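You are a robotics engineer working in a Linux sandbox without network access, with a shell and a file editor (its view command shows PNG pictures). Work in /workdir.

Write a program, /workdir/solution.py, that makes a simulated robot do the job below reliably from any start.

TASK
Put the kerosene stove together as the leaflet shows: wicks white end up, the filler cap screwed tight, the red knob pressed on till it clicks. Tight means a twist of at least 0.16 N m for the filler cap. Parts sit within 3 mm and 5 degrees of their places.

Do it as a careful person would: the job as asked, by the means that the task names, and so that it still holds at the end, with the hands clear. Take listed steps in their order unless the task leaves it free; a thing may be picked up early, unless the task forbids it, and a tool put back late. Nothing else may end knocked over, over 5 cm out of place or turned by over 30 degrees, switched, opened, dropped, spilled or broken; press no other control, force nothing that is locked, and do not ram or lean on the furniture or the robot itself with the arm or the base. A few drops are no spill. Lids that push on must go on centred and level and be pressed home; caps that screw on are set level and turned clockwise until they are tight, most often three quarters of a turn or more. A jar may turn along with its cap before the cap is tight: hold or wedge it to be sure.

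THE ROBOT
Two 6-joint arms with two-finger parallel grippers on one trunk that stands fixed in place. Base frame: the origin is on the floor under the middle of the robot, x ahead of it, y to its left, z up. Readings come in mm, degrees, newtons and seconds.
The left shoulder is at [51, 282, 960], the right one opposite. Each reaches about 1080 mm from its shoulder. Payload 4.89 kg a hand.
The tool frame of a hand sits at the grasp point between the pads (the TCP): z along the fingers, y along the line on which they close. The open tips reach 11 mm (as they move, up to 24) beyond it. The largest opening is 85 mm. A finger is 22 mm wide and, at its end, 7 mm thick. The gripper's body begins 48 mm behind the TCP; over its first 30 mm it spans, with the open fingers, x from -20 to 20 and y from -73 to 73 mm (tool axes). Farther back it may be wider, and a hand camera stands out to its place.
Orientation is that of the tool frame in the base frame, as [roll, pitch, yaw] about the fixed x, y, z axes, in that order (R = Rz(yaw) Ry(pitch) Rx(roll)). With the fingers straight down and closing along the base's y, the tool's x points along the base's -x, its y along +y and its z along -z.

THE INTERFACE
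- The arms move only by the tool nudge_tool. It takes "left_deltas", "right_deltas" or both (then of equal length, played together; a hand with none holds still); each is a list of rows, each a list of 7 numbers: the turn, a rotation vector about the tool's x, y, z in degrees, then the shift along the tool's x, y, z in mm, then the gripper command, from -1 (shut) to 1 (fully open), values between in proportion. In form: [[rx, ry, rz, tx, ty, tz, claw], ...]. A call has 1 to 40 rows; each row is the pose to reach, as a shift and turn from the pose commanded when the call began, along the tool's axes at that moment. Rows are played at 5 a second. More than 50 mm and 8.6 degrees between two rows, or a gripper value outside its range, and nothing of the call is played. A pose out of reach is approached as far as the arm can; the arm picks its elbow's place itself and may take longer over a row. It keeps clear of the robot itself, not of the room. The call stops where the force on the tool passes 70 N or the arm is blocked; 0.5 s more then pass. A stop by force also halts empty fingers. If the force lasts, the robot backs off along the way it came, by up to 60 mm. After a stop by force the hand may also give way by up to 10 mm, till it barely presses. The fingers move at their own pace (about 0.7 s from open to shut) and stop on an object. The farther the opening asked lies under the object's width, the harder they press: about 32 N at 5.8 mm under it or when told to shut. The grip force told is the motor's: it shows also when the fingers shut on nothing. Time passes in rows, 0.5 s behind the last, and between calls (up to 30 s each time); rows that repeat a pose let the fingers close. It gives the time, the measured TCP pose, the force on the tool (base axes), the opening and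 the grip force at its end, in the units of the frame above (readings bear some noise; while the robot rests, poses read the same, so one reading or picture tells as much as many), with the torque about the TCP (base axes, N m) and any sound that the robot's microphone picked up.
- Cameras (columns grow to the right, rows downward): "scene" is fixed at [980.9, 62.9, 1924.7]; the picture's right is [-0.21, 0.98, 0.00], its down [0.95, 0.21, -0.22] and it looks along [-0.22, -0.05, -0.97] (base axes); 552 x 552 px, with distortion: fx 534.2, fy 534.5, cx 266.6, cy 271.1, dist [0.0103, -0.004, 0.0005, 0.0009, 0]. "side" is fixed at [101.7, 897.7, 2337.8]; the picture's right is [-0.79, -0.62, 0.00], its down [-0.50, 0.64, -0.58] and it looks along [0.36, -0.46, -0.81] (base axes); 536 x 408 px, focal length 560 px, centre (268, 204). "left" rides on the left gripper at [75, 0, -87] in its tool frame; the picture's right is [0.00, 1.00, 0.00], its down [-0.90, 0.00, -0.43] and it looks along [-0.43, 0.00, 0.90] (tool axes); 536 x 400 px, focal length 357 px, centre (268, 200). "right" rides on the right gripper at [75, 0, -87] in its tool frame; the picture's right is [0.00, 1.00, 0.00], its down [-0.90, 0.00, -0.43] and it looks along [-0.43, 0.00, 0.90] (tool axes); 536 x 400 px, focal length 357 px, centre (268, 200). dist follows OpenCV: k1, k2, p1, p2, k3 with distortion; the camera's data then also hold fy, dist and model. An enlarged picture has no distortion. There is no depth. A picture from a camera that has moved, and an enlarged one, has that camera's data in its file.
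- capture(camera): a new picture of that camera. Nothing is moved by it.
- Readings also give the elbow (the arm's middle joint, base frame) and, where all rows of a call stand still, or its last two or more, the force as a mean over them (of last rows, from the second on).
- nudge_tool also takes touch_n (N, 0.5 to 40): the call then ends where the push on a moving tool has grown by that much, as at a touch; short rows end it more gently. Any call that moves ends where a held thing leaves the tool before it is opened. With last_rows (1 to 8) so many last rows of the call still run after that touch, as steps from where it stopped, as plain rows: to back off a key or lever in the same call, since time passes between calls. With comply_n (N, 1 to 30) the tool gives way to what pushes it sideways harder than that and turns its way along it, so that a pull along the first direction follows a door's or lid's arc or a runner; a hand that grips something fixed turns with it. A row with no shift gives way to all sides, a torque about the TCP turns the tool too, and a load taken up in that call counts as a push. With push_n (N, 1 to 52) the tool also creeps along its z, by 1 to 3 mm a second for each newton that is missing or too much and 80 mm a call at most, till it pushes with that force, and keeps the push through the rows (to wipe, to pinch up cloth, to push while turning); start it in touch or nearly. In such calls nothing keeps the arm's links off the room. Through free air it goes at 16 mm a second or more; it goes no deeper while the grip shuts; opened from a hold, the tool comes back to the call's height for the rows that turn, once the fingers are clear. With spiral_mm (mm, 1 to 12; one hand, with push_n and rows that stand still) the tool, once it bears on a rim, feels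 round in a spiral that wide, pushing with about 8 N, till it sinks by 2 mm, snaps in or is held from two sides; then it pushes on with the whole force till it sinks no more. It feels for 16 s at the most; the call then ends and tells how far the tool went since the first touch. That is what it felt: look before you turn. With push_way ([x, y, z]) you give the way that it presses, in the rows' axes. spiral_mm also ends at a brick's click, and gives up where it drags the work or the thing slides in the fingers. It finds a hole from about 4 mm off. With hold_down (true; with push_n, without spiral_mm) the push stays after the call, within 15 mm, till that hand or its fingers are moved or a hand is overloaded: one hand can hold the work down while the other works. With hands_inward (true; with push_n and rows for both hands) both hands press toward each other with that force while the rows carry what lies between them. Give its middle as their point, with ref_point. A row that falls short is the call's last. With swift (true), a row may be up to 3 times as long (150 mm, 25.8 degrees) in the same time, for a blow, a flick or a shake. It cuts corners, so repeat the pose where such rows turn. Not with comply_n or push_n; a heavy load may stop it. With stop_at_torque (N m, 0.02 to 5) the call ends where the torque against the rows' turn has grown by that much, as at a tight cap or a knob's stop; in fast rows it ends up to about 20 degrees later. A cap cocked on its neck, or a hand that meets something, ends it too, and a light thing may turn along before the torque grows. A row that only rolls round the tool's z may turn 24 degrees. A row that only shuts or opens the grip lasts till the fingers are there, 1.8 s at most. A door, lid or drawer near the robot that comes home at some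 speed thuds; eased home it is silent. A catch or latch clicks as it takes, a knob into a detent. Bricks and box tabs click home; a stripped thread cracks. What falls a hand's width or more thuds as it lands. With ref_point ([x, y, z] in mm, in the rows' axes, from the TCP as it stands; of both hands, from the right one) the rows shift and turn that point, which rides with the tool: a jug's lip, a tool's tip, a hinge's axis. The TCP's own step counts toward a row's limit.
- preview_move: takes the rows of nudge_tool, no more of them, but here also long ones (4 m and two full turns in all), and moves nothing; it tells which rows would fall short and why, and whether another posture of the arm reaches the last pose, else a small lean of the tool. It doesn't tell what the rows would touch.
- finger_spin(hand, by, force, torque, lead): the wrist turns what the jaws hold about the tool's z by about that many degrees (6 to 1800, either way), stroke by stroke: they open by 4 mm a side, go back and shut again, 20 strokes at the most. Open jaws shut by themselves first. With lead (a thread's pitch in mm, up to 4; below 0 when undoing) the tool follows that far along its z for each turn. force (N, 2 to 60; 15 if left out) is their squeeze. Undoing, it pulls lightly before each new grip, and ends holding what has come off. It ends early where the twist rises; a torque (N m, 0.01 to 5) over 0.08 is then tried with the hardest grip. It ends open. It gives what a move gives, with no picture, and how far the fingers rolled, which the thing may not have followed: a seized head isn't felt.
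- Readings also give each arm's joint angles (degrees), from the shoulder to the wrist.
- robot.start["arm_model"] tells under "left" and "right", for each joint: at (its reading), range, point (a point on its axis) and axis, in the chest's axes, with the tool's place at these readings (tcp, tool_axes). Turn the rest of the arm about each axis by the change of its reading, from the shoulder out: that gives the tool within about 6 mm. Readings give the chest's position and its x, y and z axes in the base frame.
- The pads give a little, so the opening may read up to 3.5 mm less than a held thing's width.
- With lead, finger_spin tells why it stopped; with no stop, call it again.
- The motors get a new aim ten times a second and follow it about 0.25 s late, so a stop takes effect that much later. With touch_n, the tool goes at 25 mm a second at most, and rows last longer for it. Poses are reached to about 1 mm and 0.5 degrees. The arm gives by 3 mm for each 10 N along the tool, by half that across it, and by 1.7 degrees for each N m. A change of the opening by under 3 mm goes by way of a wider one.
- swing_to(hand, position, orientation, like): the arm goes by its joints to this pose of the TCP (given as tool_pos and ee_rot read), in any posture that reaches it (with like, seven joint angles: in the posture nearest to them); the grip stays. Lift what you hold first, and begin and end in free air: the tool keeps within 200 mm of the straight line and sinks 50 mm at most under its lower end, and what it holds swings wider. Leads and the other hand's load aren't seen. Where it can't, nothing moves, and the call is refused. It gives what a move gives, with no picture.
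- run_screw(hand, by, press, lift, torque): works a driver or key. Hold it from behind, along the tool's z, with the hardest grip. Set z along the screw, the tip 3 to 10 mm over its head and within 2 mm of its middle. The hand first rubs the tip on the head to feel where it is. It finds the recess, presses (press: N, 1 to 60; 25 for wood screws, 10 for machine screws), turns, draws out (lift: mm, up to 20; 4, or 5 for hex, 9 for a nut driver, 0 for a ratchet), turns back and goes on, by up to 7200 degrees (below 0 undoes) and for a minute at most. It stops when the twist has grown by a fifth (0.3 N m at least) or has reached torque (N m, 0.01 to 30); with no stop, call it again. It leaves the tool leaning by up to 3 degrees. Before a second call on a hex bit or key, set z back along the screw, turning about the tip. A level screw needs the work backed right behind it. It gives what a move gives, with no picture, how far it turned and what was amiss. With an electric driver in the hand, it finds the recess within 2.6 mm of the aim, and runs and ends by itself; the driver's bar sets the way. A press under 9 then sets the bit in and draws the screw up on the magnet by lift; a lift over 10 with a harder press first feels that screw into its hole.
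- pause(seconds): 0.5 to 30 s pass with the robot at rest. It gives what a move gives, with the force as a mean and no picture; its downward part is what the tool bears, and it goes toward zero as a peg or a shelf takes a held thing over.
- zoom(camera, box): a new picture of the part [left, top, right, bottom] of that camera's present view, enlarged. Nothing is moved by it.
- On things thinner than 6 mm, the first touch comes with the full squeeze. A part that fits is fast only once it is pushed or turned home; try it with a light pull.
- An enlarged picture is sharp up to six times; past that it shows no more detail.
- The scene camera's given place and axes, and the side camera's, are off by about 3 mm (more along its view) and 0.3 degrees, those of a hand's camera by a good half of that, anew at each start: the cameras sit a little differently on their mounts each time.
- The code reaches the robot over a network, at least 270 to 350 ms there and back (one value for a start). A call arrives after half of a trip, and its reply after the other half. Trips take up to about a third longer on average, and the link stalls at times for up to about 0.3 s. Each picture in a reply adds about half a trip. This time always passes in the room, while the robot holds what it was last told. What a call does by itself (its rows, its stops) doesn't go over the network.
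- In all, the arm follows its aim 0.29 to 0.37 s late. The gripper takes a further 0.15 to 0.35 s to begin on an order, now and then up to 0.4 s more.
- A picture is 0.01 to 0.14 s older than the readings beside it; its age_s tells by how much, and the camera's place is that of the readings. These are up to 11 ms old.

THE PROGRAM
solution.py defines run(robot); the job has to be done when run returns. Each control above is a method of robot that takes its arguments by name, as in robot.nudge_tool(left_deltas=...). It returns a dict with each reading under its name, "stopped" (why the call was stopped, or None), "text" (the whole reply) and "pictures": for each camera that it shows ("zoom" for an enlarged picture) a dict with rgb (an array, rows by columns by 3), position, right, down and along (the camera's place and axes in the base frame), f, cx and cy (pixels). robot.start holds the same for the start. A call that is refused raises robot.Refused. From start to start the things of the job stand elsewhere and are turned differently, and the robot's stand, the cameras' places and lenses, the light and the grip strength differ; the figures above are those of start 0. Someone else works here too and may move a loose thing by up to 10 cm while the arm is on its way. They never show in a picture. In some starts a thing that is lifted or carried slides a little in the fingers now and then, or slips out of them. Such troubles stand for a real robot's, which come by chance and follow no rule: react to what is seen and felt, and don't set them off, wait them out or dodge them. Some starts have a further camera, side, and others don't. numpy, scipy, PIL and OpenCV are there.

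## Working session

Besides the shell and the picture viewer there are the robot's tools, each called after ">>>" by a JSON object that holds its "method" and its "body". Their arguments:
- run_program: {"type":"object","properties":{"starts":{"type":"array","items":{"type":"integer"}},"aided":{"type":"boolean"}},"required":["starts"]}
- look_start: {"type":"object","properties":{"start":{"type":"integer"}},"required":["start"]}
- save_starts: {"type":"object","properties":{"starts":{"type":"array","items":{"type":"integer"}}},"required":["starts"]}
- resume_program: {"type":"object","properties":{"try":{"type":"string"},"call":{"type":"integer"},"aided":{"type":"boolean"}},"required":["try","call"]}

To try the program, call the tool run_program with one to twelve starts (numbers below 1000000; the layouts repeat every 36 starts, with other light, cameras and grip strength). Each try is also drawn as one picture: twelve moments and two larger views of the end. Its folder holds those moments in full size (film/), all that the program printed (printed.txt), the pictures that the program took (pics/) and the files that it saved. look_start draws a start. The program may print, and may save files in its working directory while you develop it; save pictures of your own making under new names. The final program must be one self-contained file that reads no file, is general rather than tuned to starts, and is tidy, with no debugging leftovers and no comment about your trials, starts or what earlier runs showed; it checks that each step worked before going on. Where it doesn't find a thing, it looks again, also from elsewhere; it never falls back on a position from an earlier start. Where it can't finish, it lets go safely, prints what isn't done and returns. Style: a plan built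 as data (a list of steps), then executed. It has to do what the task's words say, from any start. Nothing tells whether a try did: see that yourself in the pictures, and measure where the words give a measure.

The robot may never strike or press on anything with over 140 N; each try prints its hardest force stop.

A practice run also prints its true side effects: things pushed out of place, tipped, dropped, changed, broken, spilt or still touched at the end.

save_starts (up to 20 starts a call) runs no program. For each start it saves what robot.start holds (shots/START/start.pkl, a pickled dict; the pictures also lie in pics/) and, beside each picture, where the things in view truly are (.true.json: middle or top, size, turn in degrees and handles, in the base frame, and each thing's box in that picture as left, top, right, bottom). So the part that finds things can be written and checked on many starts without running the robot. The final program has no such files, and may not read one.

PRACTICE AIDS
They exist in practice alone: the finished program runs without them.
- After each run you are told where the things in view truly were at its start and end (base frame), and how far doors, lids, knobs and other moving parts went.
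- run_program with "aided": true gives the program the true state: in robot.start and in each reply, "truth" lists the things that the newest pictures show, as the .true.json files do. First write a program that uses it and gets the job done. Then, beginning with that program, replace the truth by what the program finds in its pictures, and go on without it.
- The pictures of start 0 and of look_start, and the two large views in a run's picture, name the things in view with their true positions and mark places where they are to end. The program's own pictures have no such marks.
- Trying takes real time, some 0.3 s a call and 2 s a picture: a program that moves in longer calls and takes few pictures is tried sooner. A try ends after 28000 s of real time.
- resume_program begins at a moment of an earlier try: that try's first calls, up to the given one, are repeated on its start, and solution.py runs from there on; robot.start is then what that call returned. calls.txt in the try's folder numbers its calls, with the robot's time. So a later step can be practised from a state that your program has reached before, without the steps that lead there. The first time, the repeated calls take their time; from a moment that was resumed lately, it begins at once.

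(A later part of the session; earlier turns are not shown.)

```bash
cd /workdir && cat src/p2_sight*
```

```text
# ------------------------------------------------------------------------------------- pictures

class View:
    """One picture and the camera that took it."""

    def __init__(self, picture, arm=None):
        self.rgb, self.arm = picture['rgb'], arm
        u, _, vt = np.linalg.svd(np.array([picture['right'], picture['down'], picture['along']]).T)
        self.told = Pose(np.array(picture['position'], float), u @ vt)
        self.focal = np.array([picture['f'], picture.get('fy', picture['f'])])
        self.centre = np.array([picture['cx'], picture['cy']]) - 0.5
        self.distortion = picture.get('dist')
        self.size = np.array(self.rgb.shape[1::-1])
        self.hidden = np.zeros(self.rgb.shape[:2], np.uint8)
        self.tones = cv2.GaussianBlur(np.sqrt(self.rgb.astype(np.float32) + 4) * 16, (0, 0), 0.7)
        self.slack = 0.35 if arm and arm.calibrated else 0.8        # how far an outline may be off
        self.fields = {}

    @property
    def camera(self):
        return self.told.shifted(-self.arm.bias) @ self.arm.mount_error if self.arm else self.told

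    def project(self, points, camera=None):
        camera = camera or self.camera
        local = (points - camera.p) @ camera.R
        xy = local[..., :2] / np.maximum(local[..., 2:], 1.0)
        if self.distortion is not None:
            k1, k2, p1, p2, k3 = self.distortion
            x, y = np.moveaxis(np.clip(xy, -1.5, 1.5), -1, 0)
            r2 = x * x + y * y
            gain = 1 + r2 * (k1 + r2 * (k2 + r2 * k3))
            xy = np.stack([x * gain + 2 * p1 * x * y + p2 * (r2 + 2 * x * x),
                           y * gain + p1 * (r2 + 2 * y * y) + 2 * p2 * x * y], -1)
        return self.centre + self.focal * xy

    def scale(self, point):
        """Pixels to the mm at that point."""
        return self.focal[0] / np.linalg.norm(point - self.told.p)

    def at(self, image, pixels):
        spot = np.clip(np.round(pixels).astype(int), 0, self.size - 1)
        return image[spot[..., 1], spot[..., 0]]

    def shows(self, pixels):
        return np.all((pixels > 3) & (pixels < self.size - 4), -1) & (self.at(self.hidden, pixels) == 0)

    def hide(self, bodies):
        """Marks what these convex bodies cover."""
        for corners in bodies:
            if self.camera.inverse()(corners)[:, 2].min() > 20:
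                hull = cv2.convexHull(self.project(corners).astype(np.int32))
                cv2.fillConvexPoly(self.hidden, hull, 1)
                cv2.polylines(self.hidden, [hull], True, 1, 5)

    def edge_field(self, blur):
        """For each pixel a complex number: twice the angle of its edge, near 1 in size if clear."""
        blur = max(round(2 * blur) / 2, 0.5)
        if blur not in self.fields:
            tones = cv2.GaussianBlur(self.tones, (0, 0), blur)
            gx, gy = (cv2.Sobel(tones, cv2.CV_32F, *order, scale=0.125) for order in ((1, 0), (0, 1)))
            edges = ((gx + 1j * gy) ** 2).sum(-1) / ((gx ** 2 + gy ** 2).sum(-1) + 16 / (1 + blur ** 2))
            edges[[0, -1]] = edges[:, [0, -1]] = 0
            self.fields[blur] = edges
        return np.where(self.hidden, 0, self.fields[blur])

    def nearest_edges(self, pixels, normals, reach):
        """Offsets along the normals to the clearest edges within reach, and which were found."""
        steps = np.arange(-reach - 1, reach + 1.01, 0.25)
        rays = pixels[:, None] + steps[:, None] * normals[:, None]
        tones = np.stack([map_coordinates(self.tones[..., channel], [rays[..., 1], rays[..., 0]],
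                                          order=1, mode='nearest') for channel in range(3)], -1)
        slope, steps = np.linalg.norm(tones[:, 4:] - tones[:, :-4], axis=-1), steps[2:-2]
        peak = (slope[:, 1:-1] >= slope[:, :-2]) & (slope[:, 1:-1] > slope[:, 2:])
        merit = peak * slope[:, 1:-1] * np.exp(-(steps[1:-1] / reach) ** 2)
        best, rows = merit.argmax(1) + 1, np.arange(len(pixels))
        before, top, after = (slope[rows, best + k] for k in (-1, 0, 1))
        offsets = steps[best] + 0.125 * (before - after) / np.minimum(before - 2 * top + after, -1e-6)
        return offsets, (merit.max(1) > 0) & (top > 2.5)


def moved(pose, motion, pivot):
    """The pose after a shift (first three) and a turn about the pivot (last three)."""
    turn = rotation(motion[3:])
    return Pose(pivot + turn @ (pose.p - pivot) + motion[:3], turn @ pose.R)


def lattice(**ranges):
    """All motions on a grid, from (reach, step) for any of x, y, z, rx, ry, rz."""
    axes = [np.arange(-reach, reach + step / 2, step)
            for reach, step in (ranges.get(name, (0, 1)) for name in ('x', 'y', 'z', 'rx', 'ry', 'rz'))]
    return np.stack(np.meshgrid(*axes, indexing='ij'), -1).reshape(-1, 6)


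def shifts(frame, **ranges):
    """All shifts on a grid along the axes of a frame."""
    return lattice(**ranges) @ np.kron(np.eye(2), frame.R.T)


class Match:
    """Lays the outline of a part over pictures of it, in which other things may cover it."""

    def __init__(self, kind, views, others=()):
        self.kind, self.views, self.others = kind, views, others

    def traces(self, pose):
        """For each view: the outline's visible points, their pixels and their normals there."""
        for view in self.views:
            eye = view.camera.p
            curves = self.kind.outline(pose.inverse()(eye))
            points = np.vstack(curves)
            ahead = points + 0.1 * unit(np.vstack([np.gradient(curve, axis=0) for curve in curves]))
            pixels = view.project(pose(points))
            normals = unit(view.project(pose(ahead)) - pixels)[:, ::-1] * [1, -1]
            seen = view.shows(pixels) & ~Thing(self.kind, pose).covers(eye, pose(points), -1.0)
            for other in self.others:
                seen &= ~other.covers(eye, pose(points), 0.8)
            if seen.sum() > 5:
                yield view, points[seen], pixels[seen], normals[seen]

    def scores(self, pose, motions, pivot, tolerance):
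        """For each motion, how well the moved outline lies on edges (up to 1)."""
        turns, total, count = rotation(motions[:, 3:]).transpose(0, 2, 1), np.zeros(len(motions)), 0
        for view, points, _, normals in self.traces(pose):
            edges = view.edge_field(tolerance * view.scale(pose.p))
            for some in (slice(k, k + 500) for k in range(0, len(motions), 500)):
                places = (pose(points) - pivot) @ turns[some] + (pivot + motions[some, None, :3])
                total[some] += (view.at(edges, view.project(places)) @ (normals @ [1, -1j]) ** 2).real
            count += len(points)
        return total / max(count, 20)

    def search(self, poses, motions, pivot, tolerance):
        """The best that the motions make of any of the poses."""
        scores = np.array([self.scores(pose, motions, pivot, tolerance) for pose in poses])
        start, motion = np.unravel_index(scores.argmax(), scores.shape)
        return moved(poses[start], motions[motion], pivot)

    def merit(self, pose, tolerance):
        return self.scores(pose, lattice(), pose.p, tolerance)[0]

    def roam(self, poses):
        """The best that a random search, narrowing in rounds, makes of any of the poses."""
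        kind, random = self.kind, np.random.default_rng(0)
        turn = np.degrees(1 / max(kind.size, 30))
        for spread, keep in ((8.0, 16), (4.0, 8), (2.0, 4), (1.0, 1)):
            motions = np.vstack([np.zeros(6), random.normal(0, spread * np.repeat([1, turn], 3), (3000, 6))])
            tolerance = 0.4 + spread / 4
            poses = [self.search([pose], motions, pose(kind.middle), tolerance) for pose in poses]
            poses = sorted(poses, key=lambda pose: -self.merit(pose, tolerance))[:keep]
        return poses[0]

    def tint(self, tint, points):
        """How strong a tint is at these points."""
        return np.mean([np.median(np.log(view.at(view.tones, view.project(points))) @ tint) for view in self.views])

    def extent(self, pose):
        """How many points of the outline are in sight."""
        return sum(len(points) for _, points, _, _ in self.traces(pose))

    def sightings(self, pose, reach):
        """The edges found within so many mm of the outline."""
        found = []
        for view, points, pixels, normals in self.traces(pose):
            offsets, good = view.nearest_edges(pixels, normals, max(1.5, reach * view.scale(pose.p)))
            found.append((view, points[good], (pixels + offsets[:, None] * normals)[good], normals[good]))
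        return found

    @staticmethod
    def misses(pose, sightings):
        return np.concatenate([np.zeros(0)] + [((view.project(pose(points)) - pixels) * normals).sum(1)
                                               for view, points, pixels, normals in sightings])

    def refine(self, pose, freedom, pivot, reaches=(2.0, 1.0, 0.6)):
        """Fits the pose; freedom tells how far it may be off in each of the six motions."""
        basis = np.diag(np.array(freedom, float))
        basis = basis[basis.any(1)]
        amounts = np.zeros(len(basis))
        for reach in reaches:
            sightings = self.sightings(moved(pose, amounts @ basis, pivot), reach)
            amounts = least_squares(
                lambda x: np.append(self.misses(moved(pose, x @ basis, pivot), sightings), 0.7 * x),
                amounts, loss='cauchy', f_scale=max(reach, 0.5), max_nfev=15).x
        return moved(pose, amounts @ basis, pivot)

    def support(self, pose):
        """The share of the visible outline that lies on an edge of the right direction."""
        hits = []
        for view, _, pixels, normals in self.traces(pose):
            slack = max(0.8, view.slack * view.scale(pose.p))
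            offsets, good = view.nearest_edges(pixels, normals, 2 * slack)
            edges = view.at(view.edge_field(0.8), pixels + offsets[:, None] * normals)
            aligned = (edges * (normals @ [1, -1j]) ** 2).real > 0.6 * np.abs(edges)
            hits += list(good & aligned & (np.abs(offsets) < slack))
        return sum(hits) / max(len(hits), 20)

    def fit_standing(self, pose, reach, turns=(0,)):
        """Fits a thing that stands flat on the table, up to so far from where it is expected."""
        turn, poses = 4 if self.kind.symmetry else 0, [pose @ standing(ORIGIN, yaw) for yaw in turns]
        pose = self.search(poses, lattice(x=(reach, 1.5), y=(reach, 1.5), rz=(turn, 1)), pose.p, 1.0)
        pose = self.search([pose], lattice(x=(3, 0.5), y=(3, 0.5), rz=(turn / 4, 0.5)), pose.p, 0.4)
        return self.refine(pose, (3, 3, 0, 0, 0, turn / 2), pose.p, (1.5, 1.0, 0.6))

    def fit_stored(self, pose):
        """Fits a wick or a post that leans in its hole."""
        lean = np.degrees(6 / self.kind.height)
        pose = self.search([pose], lattice(rx=(lean, lean / 8), ry=(lean, lean / 8)), pose.p, 0.7)
        return self.refine(pose, (0.5, 0.5, 0, 2, 2, 0), pose.p, (1.2, 0.6))

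    def best(self, *poses):
        """The pose that lies best on the edges; the first one unless another is clearly better."""
        return poses[np.argmax([self.support(pose) + 0.03 * (pose is poses[0]) for pose in poses])]

    def polish(self, pose, pivot):
        """Fits all freedoms from near by. A rod is also tried along its length, which its flanks do not tell."""
        freedom = (3, 3, 3, 3, 3, 2 if self.kind.symmetry or pose.lean > 20 else 0)
        pose = self.refine(pose, freedom, pivot, (1.5, 0.8, 0.5))
        if self.kind not in RODS:
            return pose
        along = self.search([pose], shifts(pose, z=(20, 0.5)), pivot, 0.5)
        return self.best(pose, self.refine(along, freedom, pivot, (0.8, 0.5)))

    def fit_across(self, pose):
        """Fits a part to a single picture, which tells nothing of its distance."""
        pose = self.search([pose], shifts(self.views[0].camera, x=(3, 0.5), y=(3, 0.5)), pose.p, 0.5)
        return self.refine(pose, (0.2, 0.2, 0.2, 0.3, 0.3, 0.3), pose(self.kind.middle), (0.8,))

    def fit_free(self, pose, pivot):
        """Fits all freedoms of a part. If it is not near the pose, it may have slid, swung or rolled."""
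        lean = np.degrees(1.5 / max(self.kind.height, self.kind.radius, 30))
        fit = self.polish(pose, pivot)
        if self.support(fit) < 0.72:
            motions = lattice(x=(3, 1.5), y=(3, 1.5), z=(12, 1.5), rx=(5 * lean, lean), ry=(5 * lean, lean))
            fit = self.best(fit, self.polish(self.search([pose], motions, pivot, 1.0), pivot))
        if self.support(fit) < 0.62:
            lower = [pose.shifted(-z * UP) for z in np.linspace(0, min(self.kind.size, 30), 6)]
            fit = self.best(fit, self.polish(self.roam([fit, *lower]), pivot))
        return fit

    def brass_end(self, pose):
        """How much more like brass a wick's foot looks than its top."""
        return self.tint(BRASS, pose(line(3 * UP, 10 * UP))) - self.tint(BRASS, pose(line(32 * UP, 39 * UP)))

    def right_way_round(self, pose):
        """Fits a part both ways round, and tells which end is its top."""
        kind = self.kind

        def likelihood(option):
            if kind in TUBES:
                return option.R[2, 2] - 0.3 * option.R[0, 2]
            return self.support(option) + (self.brass_end(option) if kind is WICK else 0.1 * option.R[2, 2])

        options = (pose, kind.turned(pose, rotation(180 * pose.R[:, 1])))
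        return max((self.polish(option, option(kind.middle)) for option in options), key=likelihood)


class Survey:
    """The table as a picture shows it from above, for finding things by their tints."""
    STEP, BORDER = 2.0, 70

    def __init__(self, view):
        self.view, self.layers = view, {}
        self.logs = np.log(view.rgb.astype(np.float32) + 6)
        self.xs, self.ys = np.arange(420, 1320, self.STEP), np.arange(-860, 800, self.STEP)
        self.grid = np.stack(np.meshgrid(self.xs, self.ys, TABLE, indexing='ij'), -1)[:, :, 0]
        top = self.rectified(0)
        middle = (np.abs(self.grid[..., 0] - 870) < 200) & (np.abs(self.grid[..., 1]) < 480)
        self.colour = np.nanmedian(top[middle], 0)
        self.edge = max(self.near_edge(top[:, np.abs(self.ys - y) < 200]) for y in (-200, 200))

    def rectified(self, z):
        pixels = self.view.project(self.grid + z * UP).astype(np.float32)
        return cv2.remap(self.logs, pixels[..., 0], pixels[..., 1], cv2.INTER_LINEAR,
                         borderValue=(np.nan,) * 3)

    def near_edge(self, strip):
        """Where the dark floor gives way to the table."""
        rise = np.nan_to_num(strip[4:, :, 1] - strip[:-4, :, 1])
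        return self.xs[2:-2][np.median(rise, 1)[self.xs[2:-2] < 800].argmax()]

    def layer(self, tint, z):
        """How strong the tint is at that height, and how much the colour there is the table's."""
        if (tuple(tint), z) not in self.layers:
            logs = np.nan_to_num(self.rectified(z) - self.colour)
            cast = np.hypot(0.6 * (logs[..., 0] - logs[..., 1]), logs[..., 1] - logs[..., 2])
            bare = np.clip(1.7 - cast / 0.1, 0.4, 1) if tint is not GREEN else np.ones_like(cast)
            self.layers[tuple(tint), z] = logs @ tint.astype(np.float32), bare
        return self.layers[tuple(tint), z]

    def tint_scores(self, kind, yaw, cells):
        """How well the probes of a kind stand out from the table, for each of the cells."""
        def shifted(image, offset):
            steps = np.round(turn @ offset / self.STEP).astype(int)
            return image[tuple(slice(c.start + k, c.stop + k, c.step) for c, k in zip(cells, steps))]

        total, turn = 0, rotation(yaw * UP)
        for tint, point, beside in kind.probes:
            own, best = shifted(self.layer(tint, point[2])[0], point), -0.5
            for spot in beside:
                other, bare = (shifted(image, spot) for image in self.layer(tint, spot[2]))
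                best = np.maximum(best, np.minimum(own - other, 1) * bare)
            total = total + best
        return total / len(kind.probes)

    def candidates(self, kind, others, count):
        """The best places for such a thing on the table, clear of the others, with their scores."""
        whole = [slice(self.BORDER, len(axis) - self.BORDER, 2) for axis in (self.xs, self.ys)]
        places = self.grid[tuple(whole)]
        yaws = np.linspace(0, kind.symmetry, 18 if kind.symmetry == 180 else 1, False)
        score = np.max([self.tint_scores(kind, yaw, whole) for yaw in yaws], 0)
        score[places[..., 0] < self.edge] = -1
        for other in others:
            score[other.room(places) < 0.7 * kind.solids[0].outer] = -1
        for _ in range(count):
            cell = np.unravel_index(score.argmax(), score.shape)
            score[flat(places - places[cell]) < 40] = -1
            near = [slice(c.start + 2 * k - 2, c.start + 2 * k + 3) for c, k in zip(whole, cell)]
            yaws = np.arange(0, kind.symmetry or 1, 3.0)
            fine = np.array([self.tint_scores(kind, yaw, near) for yaw in yaws])
            weights = np.exp((fine - fine.max()) / 0.02)
            place = np.average(self.grid[tuple(near)].reshape(-1, 3), 0, weights.sum(0).ravel())
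            yield float(fine.max()), standing(place, yaws[weights.sum((1, 2)).argmax()])

    def guesses(self, kind, others):
        """Likely places for such a thing, the best first. Tubes have little colour, so outlines count too."""
        found = list(self.candidates(kind, others, 30 if kind is INNER else 8 if kind in TUBES else 2))
        if kind in TUBES:
            match = Match(kind, [self.view])
            found = [(score, match.search([pose], lattice(x=(32, 2), y=(32, 2)), pose.p, 1.5))
                     for score, pose in found]
            found = [(min(score + 0.3, match.merit(pose, 1.5)), pose) for score, pose in found
                     if all(other.room(pose.p) > 0.7 * kind.radius for other in others)]
        return [pose for score, pose in sorted(found, key=lambda entry: -entry[0])[:5] if score > 0.45]
```

```bash
cd /workdir && cat src/p3_arm*
```

```text
# ------------------------------------------------------------------------------------- the arms

CAMERA_MOUNT = Pose(np.array([75.0, 0.0, -87.0]),
                    np.array([[0, 1, 0], [-0.9025, 0, -0.4306], [-0.4306, 0, 0.9025]]).T)
PICTURE = np.array([536.0, 400.0])
FOCAL = 357.4
FELL_SHORT = 'it fell short of its aim'


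def tool_axes(heading, tilt=0.0):
    """Fingers down but leaning towards the heading, the camera on the side they lean away from."""
    return rotation(heading * UP) @ rotation([0, -tilt, 0]) @ np.diag([-1.0, 1.0, -1.0])


def heading_of(tool):
    return wrap(bearing(tool.R[:, 1]) - 90)


def between(start, goal, share):
    """A tool pose on the way from one to another; the wrist never takes the way round the back."""
    turn = heading_of(goal) - heading_of(start)
    straight = start.towards(Pose(goal.p, rotation(-turn * UP) @ goal.R), share)
    return Pose(straight.p, rotation(share * turn * UP) @ straight.R)


def strides(start, goal, step):
    """How many rows it takes from one tool pose to another, at so many mm a row."""
    return max(np.linalg.norm(goal.p - start.p) / step, np.linalg.norm(rotation_vector(start.R.T @ goal.R)) / 7.5)


def zoom_box(pixels, size, limit):
    """The part of a picture to enlarge so that it shows these pixels; None if that gains little."""
    low, high = np.clip([pixels.min(0) - 10, pixels.max(0) + 10], 0, size)
    zoom = min(limit, (size / np.maximum(high - low, 1)).min())
    corner = np.clip((low + high - size / zoom) / 2, 0, size - size / zoom)
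    return [int(v) for v in (*corner, *(corner + size / zoom))] if zoom > 1.2 else None


def photograph(robot, camera, box=None):
    if box:
        return robot.zoom(camera=camera, box=box)['pictures']['zoom']
    return robot.capture(camera=camera)['pictures'][camera]


def tip_reach(gap):
    """How far the finger tips stand out beyond the tool's grasp point."""
    return float(np.interp(gap, [30, 56, 85], [24, 20, 11]))


def hand_bodies(gap):
    """The hand as convex bodies in its own frame: two pads, two links, the palm, then the rest."""
    half, tip = gap / 2, tip_reach(gap)
    pad = [(half, tip), (half + 7, tip), (half + 7, tip - 6), (half + 14, tip - 13),
           (half + 14, tip - 39), (half, tip - 39)]
    link = [(half + 3, tip - 39), (half + 14, tip - 36), (half + 30, tip - 46),
            (max(63, half + 31), -68), (35, -80), (8, -60)]

    def box(y, low, high):
        return [(-y, low), (y, low), (y, high), (-y, high)]

    sections = [(np.multiply(shape, (side, 1)), (-width, width))
                for shape, width in ((pad, 11), (link, 19)) for side in (1, -1)]
    sections += [(box(30, -80, -48), (-20, 20)), (box(38, -300, -78), (-38, 38)),
                 (box(16, -120, -80), (66, 101)), (box(12, -126, -100), (38, 66)),
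                 (box(20, -124, -82), (-54, -28))]
    return [np.array([[(x, y, z) for y, z in shape] for x in xs], float) for shape, xs in sections]


@lru_cache(maxsize=None)
def hand_points(gap):
    """Points on the hand's surface: those of the pads, and all the others."""
    clouds = []
    for near, far in hand_bodies(gap):
        rim = np.vstack([np.linspace(a, b, int(np.linalg.norm(b - a) / 9) + 1, False)
                         for a, b in zip(near, np.roll(near, 1, 0))])
        depth = far[0] - near[0]
        clouds.append(np.vstack([rim + share * depth for share in np.linspace(0, 1, 4)]))
    return np.vstack(clouds[:2]), np.vstack(clouds[2:])


class Arm:
    """One arm: where it is, where it was told to be, and what it holds."""

    def __init__(self, robot, name):
        self.robot, self.name, self.side = robot, name, 1 if name == 'left' else -1
        self.base = np.array([60.0, 420.0 * self.side, 960.0])
        self.read(robot.start)
        self.aim, self.gap = self.pose, min(self.opening, 85.0)
        self.biases, self.bias = [], np.zeros(3)
        self.mount_error, self.calibrated = Pose(ORIGIN), False
        self.load, self.reply = None, None

    def read(self, reply):
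        angles = reply[f'{self.name}_ee_rot']
        self.pose = Pose(np.array(reply[f'{self.name}_tool_pos'], float),
                         Rotation.from_euler('xyz', angles, degrees=True).as_matrix())
        self.force = np.array(reply[f'{self.name}_force'], float)
        self.opening = float(reply[f'{self.name}_finger_gap'])
        return reply

    def wrist(self, tool):
        """For a tool pose: the heading of the arm's plane, and where the two wrist joints lie."""
        outer = tool([0, 0, -242])
        offset = np.degrees(np.arcsin(min(134 / flat(outer - self.base), 1)))
        heading = bearing(outer - self.base) + self.side * offset
        return heading, outer - 100 * unit(np.cross(tool.R[:, 2], polar(1.0, heading + 90))), outer

    def spare(self, tool):
        """How much of its reach the arm has left with that tool pose."""
        heading, inner, _ = self.wrist(tool)
        return 817 - np.hypot((inner - self.base) @ polar(1.0, heading), inner[2] - self.base[2])

    def twist(self, tool):
        """How far the last joint is turned from its middle with that tool pose."""
        heading, inner, outer = self.wrist(tool)
        joint = np.degrees(np.arccos(np.clip(unit(inner - outer) @ tool.R[:, 0], -1, 1)))
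        return max(joint, abs(heading_of(tool) - heading))

    def wrist_points(self, tool):
        """Points on the underside of the wrist."""
        heading, inner, outer = self.wrist(tool)
        underside = np.vstack([circle(15, -55)[::5], circle(50, -30)[::4]])
        return np.vstack([centre + underside for centre in (outer, inner, inner + polar(110 * self.side, heading + 90))])

    def raised(self, tool, level):
        """The tool pose lifted to that level, or as near to it as the arm reaches."""
        lifts = np.linspace(max(level - tool.p[2], 0), 0, 16)
        return tool.shifted(next((z for z in lifts if self.spare(tool.shifted(z * UP)) > 5), 0) * UP)

    def move(self, *poses, gap=None, step=35.0, rest=1, **guards):
        """Goes through the poses in straight lines. Tells why it stopped early, if it did."""
        self.gap = self.gap if gap is None else gap
        path, setbacks = [self.aim], 0
        for pose in poses:
            start = path[-1]
            count = int(np.ceil(strides(start, pose, step)))
            path += [start.towards(pose, (k + 1) / count) for k in range(count)]
        path = path[1:] + [path[-1]] * max(rest, len(path) == 1)
        while path:
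            stopped = self.play(path[:40], guards)
            if not stopped:
                path = path[40:]
            elif setbacks < 2 and ('left the tool' in stopped or stopped == FELL_SHORT):
                # Word of a slip may come a call late, and a hand that fell short may yet get there.
                path, setbacks = path[np.argmin([strides(self.aim, pose, step) for pose in path]):], setbacks + 1
            else:
                return stopped
        return None

    def play(self, path, guards):
        steps = [self.aim.inverse() @ pose for pose in path]
        rows = [[*map(float, rotation_vector(step.R)), *map(float, step.p), self.gap / 42.5 - 1]
                for step in steps]
        self.reply = self.read(self.robot.nudge_tool(**{f'{self.name}_deltas': rows}, **guards))
        travelled, stopped = np.linalg.norm(path[-1].p - self.aim.p), self.reply['stopped']
        if not stopped and 'push_n' not in guards and flat(self.pose.p - path[-1].p) > 8:
            stopped, self.aim = FELL_SHORT, self.pose
        elif stopped and list(guards) == ['touch_n'] and 'left the tool' not in stopped:
            way = path[-1].p - self.aim.p
            share = np.clip((self.pose.p - self.aim.p) @ way / max(way @ way, 1e-6), 0, 1)
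            self.aim = self.aim.towards(path[-1], share)
        elif stopped or 'push_n' in guards:
            self.aim = self.pose
        elif travelled > 20 and np.linalg.norm(self.force) < 1.8:
            self.aim = path[-1].towards(self.pose, 0.3)
        else:
            self.aim = path[-1]
        if self.load and self.opening < 0.5 * self.load.kind.grip.width:
            thing = self.release()
            thing.lost = True
            raise Trouble(f'the {thing.kind.name} slipped out of the fingers')
        return stopped

    def release(self):
        """Notes that the load is no longer in the hand."""
        thing, self.load = self.load, None
        thing.note(thing.pose, None)
        return thing

    def go(self, *poses, **options):
        """Moves where nothing is expected to be in the way."""
        stopped = self.move(*poses, **options)
        if stopped:
            raise Trouble(f'the {self.name} hand was stopped on its way: {stopped}')

    def rise(self, by, **options):
        return self.move(self.aim.shifted(by * UP), **options)

    def spin(self, by, **options):
        """Turns what is held along a thread. Tells how far, and whether the torque asked for was reached."""
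        lead = 1.5 if by > 0 else -1.5
        self.reply = self.read(self.robot.finger_spin(hand=self.name, by=by, force=20, lead=lead, **options))
        self.aim, self.gap = self.pose, self.opening
        rolled = re.search(r'rolled: (-?[\d.]+)', self.reply['text'])
        return float(rolled[1]) if rolled else by, 'torque asked' in self.reply['text']

    def hears(self, *sounds):
        return any(sound in self.reply['text'] for sound in sounds)

    def correct(self, target):
        """Moves by as much as the tool is off the target, whatever its load makes it sag."""
        turn = target.R @ self.pose.R.T
        self.go(Pose(self.aim.p + target.p - self.pose.p, turn @ self.aim.R), step=8)

    def look(self, points=None):
        """A picture from the hand's camera, enlarged to these points if any are given."""
        box = None
        if points is not None:
            local = (self.pose @ CAMERA_MOUNT).inverse()(points)
            box = zoom_box(PICTURE / 2 + FOCAL * local[:, :2] / np.maximum(local[:, 2:], 30), PICTURE, 4)
        view = View(photograph(self.robot, self.name, box), self)
        if not self.calibrated:
            self.biases.append(view.told.p - self.pose(CAMERA_MOUNT.p))
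            self.bias = np.mean(self.biases, 0)
        self.pose = view.told.shifted(-self.bias) @ CAMERA_MOUNT.inverse()
        view.hide(self.bodies()[:5])
        return view

    def bodies(self):
        return [self.pose(body.reshape(-1, 3)) for body in hand_bodies(self.opening)]

    def viewpoint(self, point, distance, offset, tilt):
        """The tool pose that faces the camera to a point, as nearly from that side and lean as it can."""
        options = []
        for turn in range(-80, 81, 5):
            for lean in range(tilt, 51, 5):
                axes = tool_axes(bearing(point - self.base) + turn, lean)
                tool = Pose(point - axes @ CAMERA_MOUNT([0, 0, distance]), axes)
                lack = max(15 - self.spare(tool), 0) + max(abs(tool([0, 0, -240])[1]) + 90 - SIDE_ROOM, 0)
                options.append((10 * lack + abs(turn - offset) + 1.2 * (lean - tilt), tool))
        return min(options, key=lambda option: option[0])[1]

    def parking(self):
        return Pose(np.array([400.0, 330.0 * self.side, 1040.0]), tool_axes(0))


# ------------------------------------------------------------------------------ planning a grasp

def holds(thing, tilts):
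    """Tool poses, in the part's frame, that hold it."""
    kind, grip = thing.kind, thing.kind.grip
    for tilt in tilts:
        sine, cosine = np.sin(np.radians(abs(tilt))), np.cos(np.radians(tilt))
        ahead, height = grip.ahead, max(grip.tips, grip.floor + 1 + 11 * sine)
        if grip.aside:
            # A wall is pinched only so deep that the links behind the pads pass over its rim.
            depth = min(kind.height - height, 42 * cosine - 20 * sine - 3)
            if depth < 3:
                continue
            ahead, height = (depth + 11 * sine) * sine / cosine / 2, kind.height - depth
        elif lies(thing.pose):
            # The corners of the pads stay above what it lies on.
            ahead = min(ahead, kind.radius - 0.8 - 11 * cosine)
        axes = tool_axes(0, tilt)
        for aside in {grip.aside, -grip.aside}:
            tips = np.array([ahead if tilt >= 0 else -ahead, aside, height])
            yield tilt, Pose(tips - tip_reach(grip.width) * axes[:, 2], axes)


def lies(pose):
    return pose.lean > 70


def way_off(pose):
    """The direction in which the fingers come off a part in that pose."""
    return unit(UP + pose.R[:, 2]) if pose.lean > 20 else UP


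def equals(kind, pose):
    """The poses of a part that differ only by a turn that does not matter to a grip or a seat."""
    first = bearing(pose.R[2]) if pose.lean > 10 and not kind.symmetry else 0
    return [pose @ standing(ORIGIN, first + yaw) for yaw in range(0, 360, 90 if kind is RING else 10)]


class Clutter:
    """What the hand has to keep clear of."""

    def __init__(self, things):
        self.solids = [(thing, thing.pose, solid, solid.summit(thing.pose))
                       for thing in things for solid in thing.kind.solids]

    def crowding(self, arm, tool, gap, target):
        """A cost for all that the hand comes near to. Only the pads may be at the target or graze a thing."""
        pads, others = (tool(points) for points in hand_points(gap))
        others = np.vstack([others, arm.wrist_points(tool)])
        rooms = [(3 * (others[:, 2].min() - TABLE), 0), (SIDE_ROOM - np.abs(others[:, 1]).max(), 0)]
        for thing, pose, solid, top in self.solids:
            for points, least in [(others, 0), (pads, -4)][:1 if thing is target else 2]:
                points = points[points[:, 2] < top + 4]
                if len(points):
                    rooms.append((solid.clearance(pose.inverse()(points)).min(), least))
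        rooms, least = np.array(rooms).T
        return (1.5 * np.maximum(10 - rooms, 0) + 40 * (rooms < 1) + 200 * (rooms < least)).sum()

    def headroom(self, points, margin):
        """How far these points have to rise to pass over everything within the margin."""
        needs = [TABLE + 12 - points[:, 2].min()]
        for _, pose, solid, top in self.solids:
            low = points[points[:, 2] < top + 150]
            over = low[solid.beside(low, pose) < margin]
            if len(over):
                needs.append(top + 14 - over[:, 2].min())
        return max(needs)

    def best_tool(self, arm, frames, hold, gap, target, lift):
        """Of these equal poses of a part, the one that the arm holds best: (cost, tool pose)."""
        options = []
        for tool in (frame @ hold for frame in frames):
            if tool.lean > 118 and abs(heading_of(tool)) < 165:
                spare, twist = min(arm.spare(tool), arm.spare(tool.shifted(lift * UP))), arm.twist(tool)
                if spare > 3 and twist < 150:
                    strain = 0.08 * twist + 0.3 * max(twist - 60, 0) + 0.4 * max(25 - spare, 0)
                    options.append((strain + 300 * max(abs(tool.R[2, 1]) - 0.09, 0), tool))
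        best = (np.inf, None)
        for cost, tool in sorted(options, key=lambda option: option[0]):
            if cost < best[0]:
                best = min(best, (cost + self.crowding(arm, tool, gap, target), tool), key=lambda o: o[0])
        return best
```

```bash
cd /workdir && cat src/p4_bench*
```

```text
# ------------------------------------------------------------------------- knowing what is where

class Bench:
    """The arms and the things on the table: getting about among them, and seeing where they are."""
    LOOSE = (TANK, SHIELD, RING, WICK_BLOCK, POST_BLOCK, KNOB, CAP, SPREADER, OUTER, INNER)
    STORES = {WICK_BLOCK: (WICK, WICK_STORE), POST_BLOCK: (POST, POST_STORE)}

    def __init__(self, robot):
        self.robot = robot
        self.arms = [Arm(robot, 'left'), Arm(robot, 'right')]
        self.whole_scene = View(robot.start['pictures']['scene'])
        self.edge, self.scene_error, self.doubted = None, np.zeros(3), set()
        self.things = [Thing(kind) for kind in self.LOOSE]
        self.tank = self.things[0]
        for block in self.things[:]:
            kind, places = self.STORES.get(block.kind, (None, []))
            self.things += [Thing(kind, standing(place), block) for place in places]

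    def other(self, arm):
        return self.arms[arm is self.arms[0]]

    def nearest_arm(self, point):
        return min(self.arms, key=lambda arm: flat(point - arm.base))

    def placed(self, but=None):
        """The things whose place is known and that are not in a hand."""
        return [thing for thing in self.things if thing.known
                and not any(each.held or each is but for each in filter(None, (thing, thing.on)))]

    def seat_pose(self, seat):
        return self.tank.pose @ standing(seat.place)

    # -- getting about

    def travel(self, arm, goal, gap=None):
        """Goes up and across until it is over the goal, high over all that stands near the way."""
        other, start, gap = self.other(arm), arm.aim, gap or arm.gap
        count = 2 + int(max(strides(start, goal, 30), abs(heading_of(goal) - heading_of(start)) / 7))
        way = [between(start, goal, share) for share in np.linspace(0, 1, count)]
        hand = line(ORIGIN, -240 * UP, 3)
        room = cdist(np.vstack([pose(hand) for pose in way[count // 2:]])[:, :2], other.pose(hand)[:, :2]).min()
        if not other.load and (room < 175 or arm.side * (goal.p[1] - other.pose.p[1]) < 100):
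            self.park(other)
        points = np.vstack(hand_points(round(arm.opening if arm.load else max(gap, arm.gap))))
        if arm.load:
            points = np.vstack([points, arm.load.place(arm.load.kind.points())])
        clutter = Clutter(self.placed())
        level = max(pose.p[2] + clutter.headroom(pose(points), 120) for pose in way)
        if any(thing.lost for thing in self.things):
            level = max(level, TABLE + 280)
        way = [arm.raised(pose, level) for pose in way]
        if any(clutter.headroom(pose(points), 6) > 11 for pose in way[2:-2]):
            raise Trouble(f'the {arm.name} hand does not reach high enough')
        if way[0].p[2] > start.p[2] + 2:
            arm.go(way[0], step=30, rest=0)
        arm.go(*way[1:], gap=gap, step=32 if arm.load else 48)

    def descend(self, arm, goal):
        """Comes down slowly, ready to stop at a touch."""
        if np.linalg.norm(goal.p - arm.aim.p) > 1:
            arm.go(goal, step=5, touch_n=4)

    def park(self, arm):
        if flat(arm.aim.p - arm.parking().p) > 20:
            self.travel(arm, arm.parking())

    def clear_hands(self):
        for arm in self.arms:
            self.park(arm)

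    def watch(self, arm):
        """Takes the idle hand to where its camera sees the stove from the side, clear of the other."""
        other = self.other(arm)
        busy = np.vstack([other.pose(np.vstack(hand_points(round(other.opening)))), other.wrist_points(other.pose)])
        busy = np.vstack([busy + z * UP for z in (0, -60, -120)])
        for distance in range(450, 800, 50):
            axes = tool_axes(-60 * arm.side, 33)
            goal = Pose(self.tank.pose.p + 150 * UP - axes @ CAMERA_MOUNT([0, 0, distance]), axes)
            if cdist(busy, goal(hand_points(85)[0])).min() > 50:
                break
        if np.linalg.norm(arm.aim.p - goal.p) > 25:
            self.travel(arm, goal, gap=85)
        self.confirm(self.tank, [self.look(arm, self.tank.points())])

    # -- taking pictures

    def look(self, arm, points=None):
        view = arm.look(points)
        view.hide(self.other(arm).bodies())
        return view

    def look_down(self, points, offset=0, tilt=-15):
        """A picture of these points, taken from high up by the nearer hand."""
        middle = points.mean(0)
        arm = self.nearest_arm(middle)
        self.travel(arm, arm.viewpoint(middle, 380, offset, tilt), gap=85)
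        return self.look(arm, points)

    def look_from_afar(self, points=None):
        """A picture from the fixed camera, enlarged to these points if any are given."""
        self.clear_hands()
        box = None if points is None else zoom_box(self.whole_scene.project(points), self.whole_scene.size, 6)
        view = View(photograph(self.robot, 'scene', box))
        view.told = view.told.shifted(-self.scene_error)
        return view

    # -- measuring

    def match(self, thing, views):
        others = [other for other in self.things
                  if other.known and other is not thing and flat(other.pose.p - thing.pose.p) < 400]
        return Match(thing.kind, views, others)

    def measure(self, thing, views, reach=12, needed=0.45):
        """Notes where exactly a thing is. Tells whether it was seen."""
        match, pose = self.match(thing, views), thing.pose
        if thing.held:
            pose = match.fit_free(pose, thing.on.pose([0, 0, 15]))
        elif thing.on is self.tank:
            pose = match.fit_free(pose, pose.p)
        elif thing.on:
            pose = match.fit_stored(pose)
        elif thing.stands:
            pose = match.fit_standing(on_table(pose), reach)
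        else:
            pose = match.fit_free(pose, thing.middle)
        seen = match.support(pose) > needed
        if seen:
            thing.note(pose, thing.on)
        return seen

    def confirm(self, thing, views):
        if not self.measure(thing, views):
            thing.lost = not thing.held
            raise Trouble(f'the {thing.kind.name} is not where it was expected')

    def check_neighbours(self, target, view):
        """Makes sure that nothing near the target has been moved, as far as the picture shows."""
        for thing in self.placed(but=target.on or target):
            if thing.stands and thing not in self.doubted and thing.room(target.pose.p) < 220:
                match = self.match(thing, [view])
                if match.extent(thing.pose) > 30 and match.support(match.fit_standing(thing.pose, 9)) < 0.35:
                    self.doubted.add(thing)
                    raise Trouble(f'the {thing.kind.name} seems to have been moved')

    def calibrate(self, arm):
        """Finds how the hand's camera sits on its mount, from several views of the tank."""
        first, matches, poses = not any(each.calibrated for each in self.arms), [], []
        self.park(self.other(arm))
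        for height, *stand in ((100, 300, 0, 0), (100, 215, -50, 0), (100, 195, 0, 25), (100, 215, 50, 0),
                               (150, 450, -60 * arm.side - bearing(self.tank.pose.p - arm.base), 33)):
            self.travel(arm, arm.viewpoint(self.tank.pose.p + height * UP, *stand), gap=85)
            match = self.match(self.tank, [self.look(arm, self.tank.pose(circle(124, 100)))])
            pose = match.fit_standing(poses[0] if poses else self.tank.pose, 9 if poses else 27)
            poses.append(match.refine(pose, (3, 3, 3, 0.5, 0.5, 2), pose.p + 100 * UP))
            matches.append(match)
            if match.support(poses[-1]) < 0.5:
                self.tank.lost = True
                raise Trouble('the tank is not where it was expected')
        start, amounts = on_table(poses[0]), np.zeros(9)

        def apply(x):
            arm.mount_error = Pose(3 * x[:3], rotation(0.3 * x[3:6]))
            return moved(start, np.array([*(10 * x[6:8]), 0, 0, 0, 2 * x[8]]), start.p)

        for reach in (1.0, 0.8, 0.6):
            sightings = [seen for match, pose in zip(matches, poses) for seen in match.sightings(pose, reach)]
            amounts = least_squares(lambda x: np.append(Match.misses(apply(x), sightings), 0.7 * x),
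                                    amounts, loss='soft_l1' if reach == 1 else 'cauchy', f_scale=0.4).x
            poses = [apply(amounts)] * len(matches)
        if min(match.support(poses[0]) for match in matches) < 0.6:
            arm.mount_error = Pose(ORIGIN)
            raise Trouble('the views of the tank do not agree')
        arm.calibrated = True
        if first:
            self.scene_error = self.tank.pose.p - poses[0].p
            for thing in self.placed():
                if thing.on is None:
                    thing.place = thing.place.shifted(-self.scene_error)
        self.tank.place = poses[0]

    def calibrate_cameras(self):
        for arm in self.arms:
            if not arm.calibrated:
                self.calibrate(arm)

    # -- finding

    def is_at(self, thing, on, place, look):
        """Tells whether the views that look gives show a thing at that place, and notes it if so."""
        before = thing.on, thing.place
        thing.on, thing.place, thing.lost = on, place, False
        if not self.measure(thing, look(thing.points()), needed=0.55):
            thing.on, thing.place, thing.lost = *before, True
        return not thing.lost

    def survey(self):
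        """Checks in the fixed camera all that should stand on the table, and seeks what is missing."""
        def look(points):
            return [self.look_from_afar(np.vstack([points - 15, points + 15]))]

        survey = Survey(self.look_from_afar())
        self.edge = survey.edge
        loose = [thing for thing in self.things if thing.kind in self.LOOSE and (thing.lost or thing.stands)]
        for thing in loose:
            if not thing.lost:
                self.is_at(thing, None, thing.place, look)
        for thing in loose:
            others = [other for other in self.placed() if other.on is None]
            for pose in survey.guesses(thing.kind, others) if thing.lost else ():
                if self.is_at(thing, None, self.as_before(thing, pose), look):
                    break
        for thing in self.things:
            if thing.lost:
                self.seek(thing)

    def as_before(self, thing, pose):
        """A pose found from afar, turned as the thing was before where its looks do not tell."""
        if thing.place is None:
            return pose
        if any(other.kind is SHIELD and other.on is thing for other in self.things):
            return standing(pose.p, thing.place.yaw)
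        if thing.kind.symmetry == 180 and abs(wrap(pose.yaw - thing.place.yaw)) > 90:
            return pose @ standing(ORIGIN, 180)
        return pose

    def close_views(self, points):
        stands = ((0, -15), (-45, 10), (45, 10)) if all(arm.calibrated for arm in self.arms) else ((0, -15),)
        return [self.look_down(np.vstack([points - 25, points + 25]), *stand) for stand in stands]

    def seek(self, thing):
        """Finds a lost thing: where it came from, on its seat, or else however and wherever it lies."""
        def unaware(points):
            thing.lost = True
            views = self.close_views(points)
            thing.lost = False
            return views

        near = thing.pose.p if thing.place else np.array([self.edge + 250, 0, TABLE])
        places = [thing.source] if thing.source else []
        if thing.place and (thing.on or thing.stands):
            places.append((thing.on, thing.place))
        if thing.seat and flat(self.seat_pose(thing.seat).p - near) < 60:
            places.append((self.tank, standing(thing.seat.place)))
        if any(self.is_at(thing, on, place, unaware) for on, place in places):
            return
        tiles = [np.array([x, y, TABLE]) for x in np.arange(self.edge + 55, 1200, TILE) for y in np.arange(-600, 601, TILE)]
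        tiles.sort(key=lambda tile: flat(tile - near))
        rounds = [(self.look_from_afar, tiles[:9]), (self.look_down, tiles[:9]), (self.look_from_afar, tiles[9:25]),
                  (self.look_from_afar, tiles[25:]), (self.look_down, tiles[9:25])]
        for look, some in rounds:
            leads = sorted((self.lead(thing, look, tile) for tile in some), key=lambda lead: -lead[0])
            if any(score > 0.3 and self.follow(thing, pose, eye) for score, pose, eye in leads[:3]):
                return
        raise Missing(f'the {thing.kind.name} is not found')

    def lead(self, thing, look, tile):
        """What looks most like a thing in this tile of the table: its score, its pose and the eye."""
        kind, reach = thing.kind, TILE / 2 + thing.kind.size
        view = look(tile + np.vstack([circle(1.3 * reach, z) for z in (0, 90)]))
        match, eye, step = Match(kind, [view]), view.camera.p, np.clip(np.degrees(4 / kind.size), 3, 15)
        alike = [other for other in self.placed() if abs(other.kind.radius - kind.radius) < 2.5]
        best = (0.0, None, eye)
        for place in (tile, tile + 75 * UP):
            motions = lattice(x=(TILE / 2 + 4, 2), y=(TILE / 2 + 4, 2))
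            for other in alike:
                motions = motions[~other.covers(eye, eye + 1.5 * (place + motions[:, :3] - eye), 3)]
            poses = [standing(place, yaw) for yaw in np.arange(0, kind.symmetry or 1, step)]
            if not kind.symmetry:
                poses += [kind.lying(place, heading) for heading in np.arange(0, 180, step)]
            pose = match.search(poses, motions, place, 1.2)
            best = max(best, (match.merit(pose, 1.2), pose, eye), key=lambda lead: lead[0])
        return best

    def follow(self, thing, pose, eye):
        """Tells whether a lead, which may be off along the ray from its eye, is the thing itself."""
        kind, middle = thing.kind, pose(thing.kind.middle)
        ray = (middle - eye) / (middle - eye)[2]
        poses = [pose.shifted(z * ray) for z in np.arange(0, 130, 15.0) + TABLE - pose(kind.points())[:, 2].min()]
        views = self.close_views(np.vstack([each(kind.points()) for each in (poses[0], poses[-1])]))
        pitches = (0, -20, 20, -40, 40, -60, 60) if lies(pose) else (0,)
        whole = Match(kind, views)
        match = Match(kind, views, [other for other in self.placed() if flat(other.pose.p - middle) < 400])
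        pose = whole.roam([kind.turned(each, rotation(pitch * pose.R[:, 1])) for each in poses for pitch in pitches])
        pose = match.right_way_round(pose)
        sunk = pose(kind.points())[:, 2].min() < TABLE - 4 or match.extent(pose) < 0.55 * whole.extent(pose)
        if sunk or match.support(pose) < 0.6:
            return False
        thing.on, thing.place, thing.lost = None, pose, False
        return True
```

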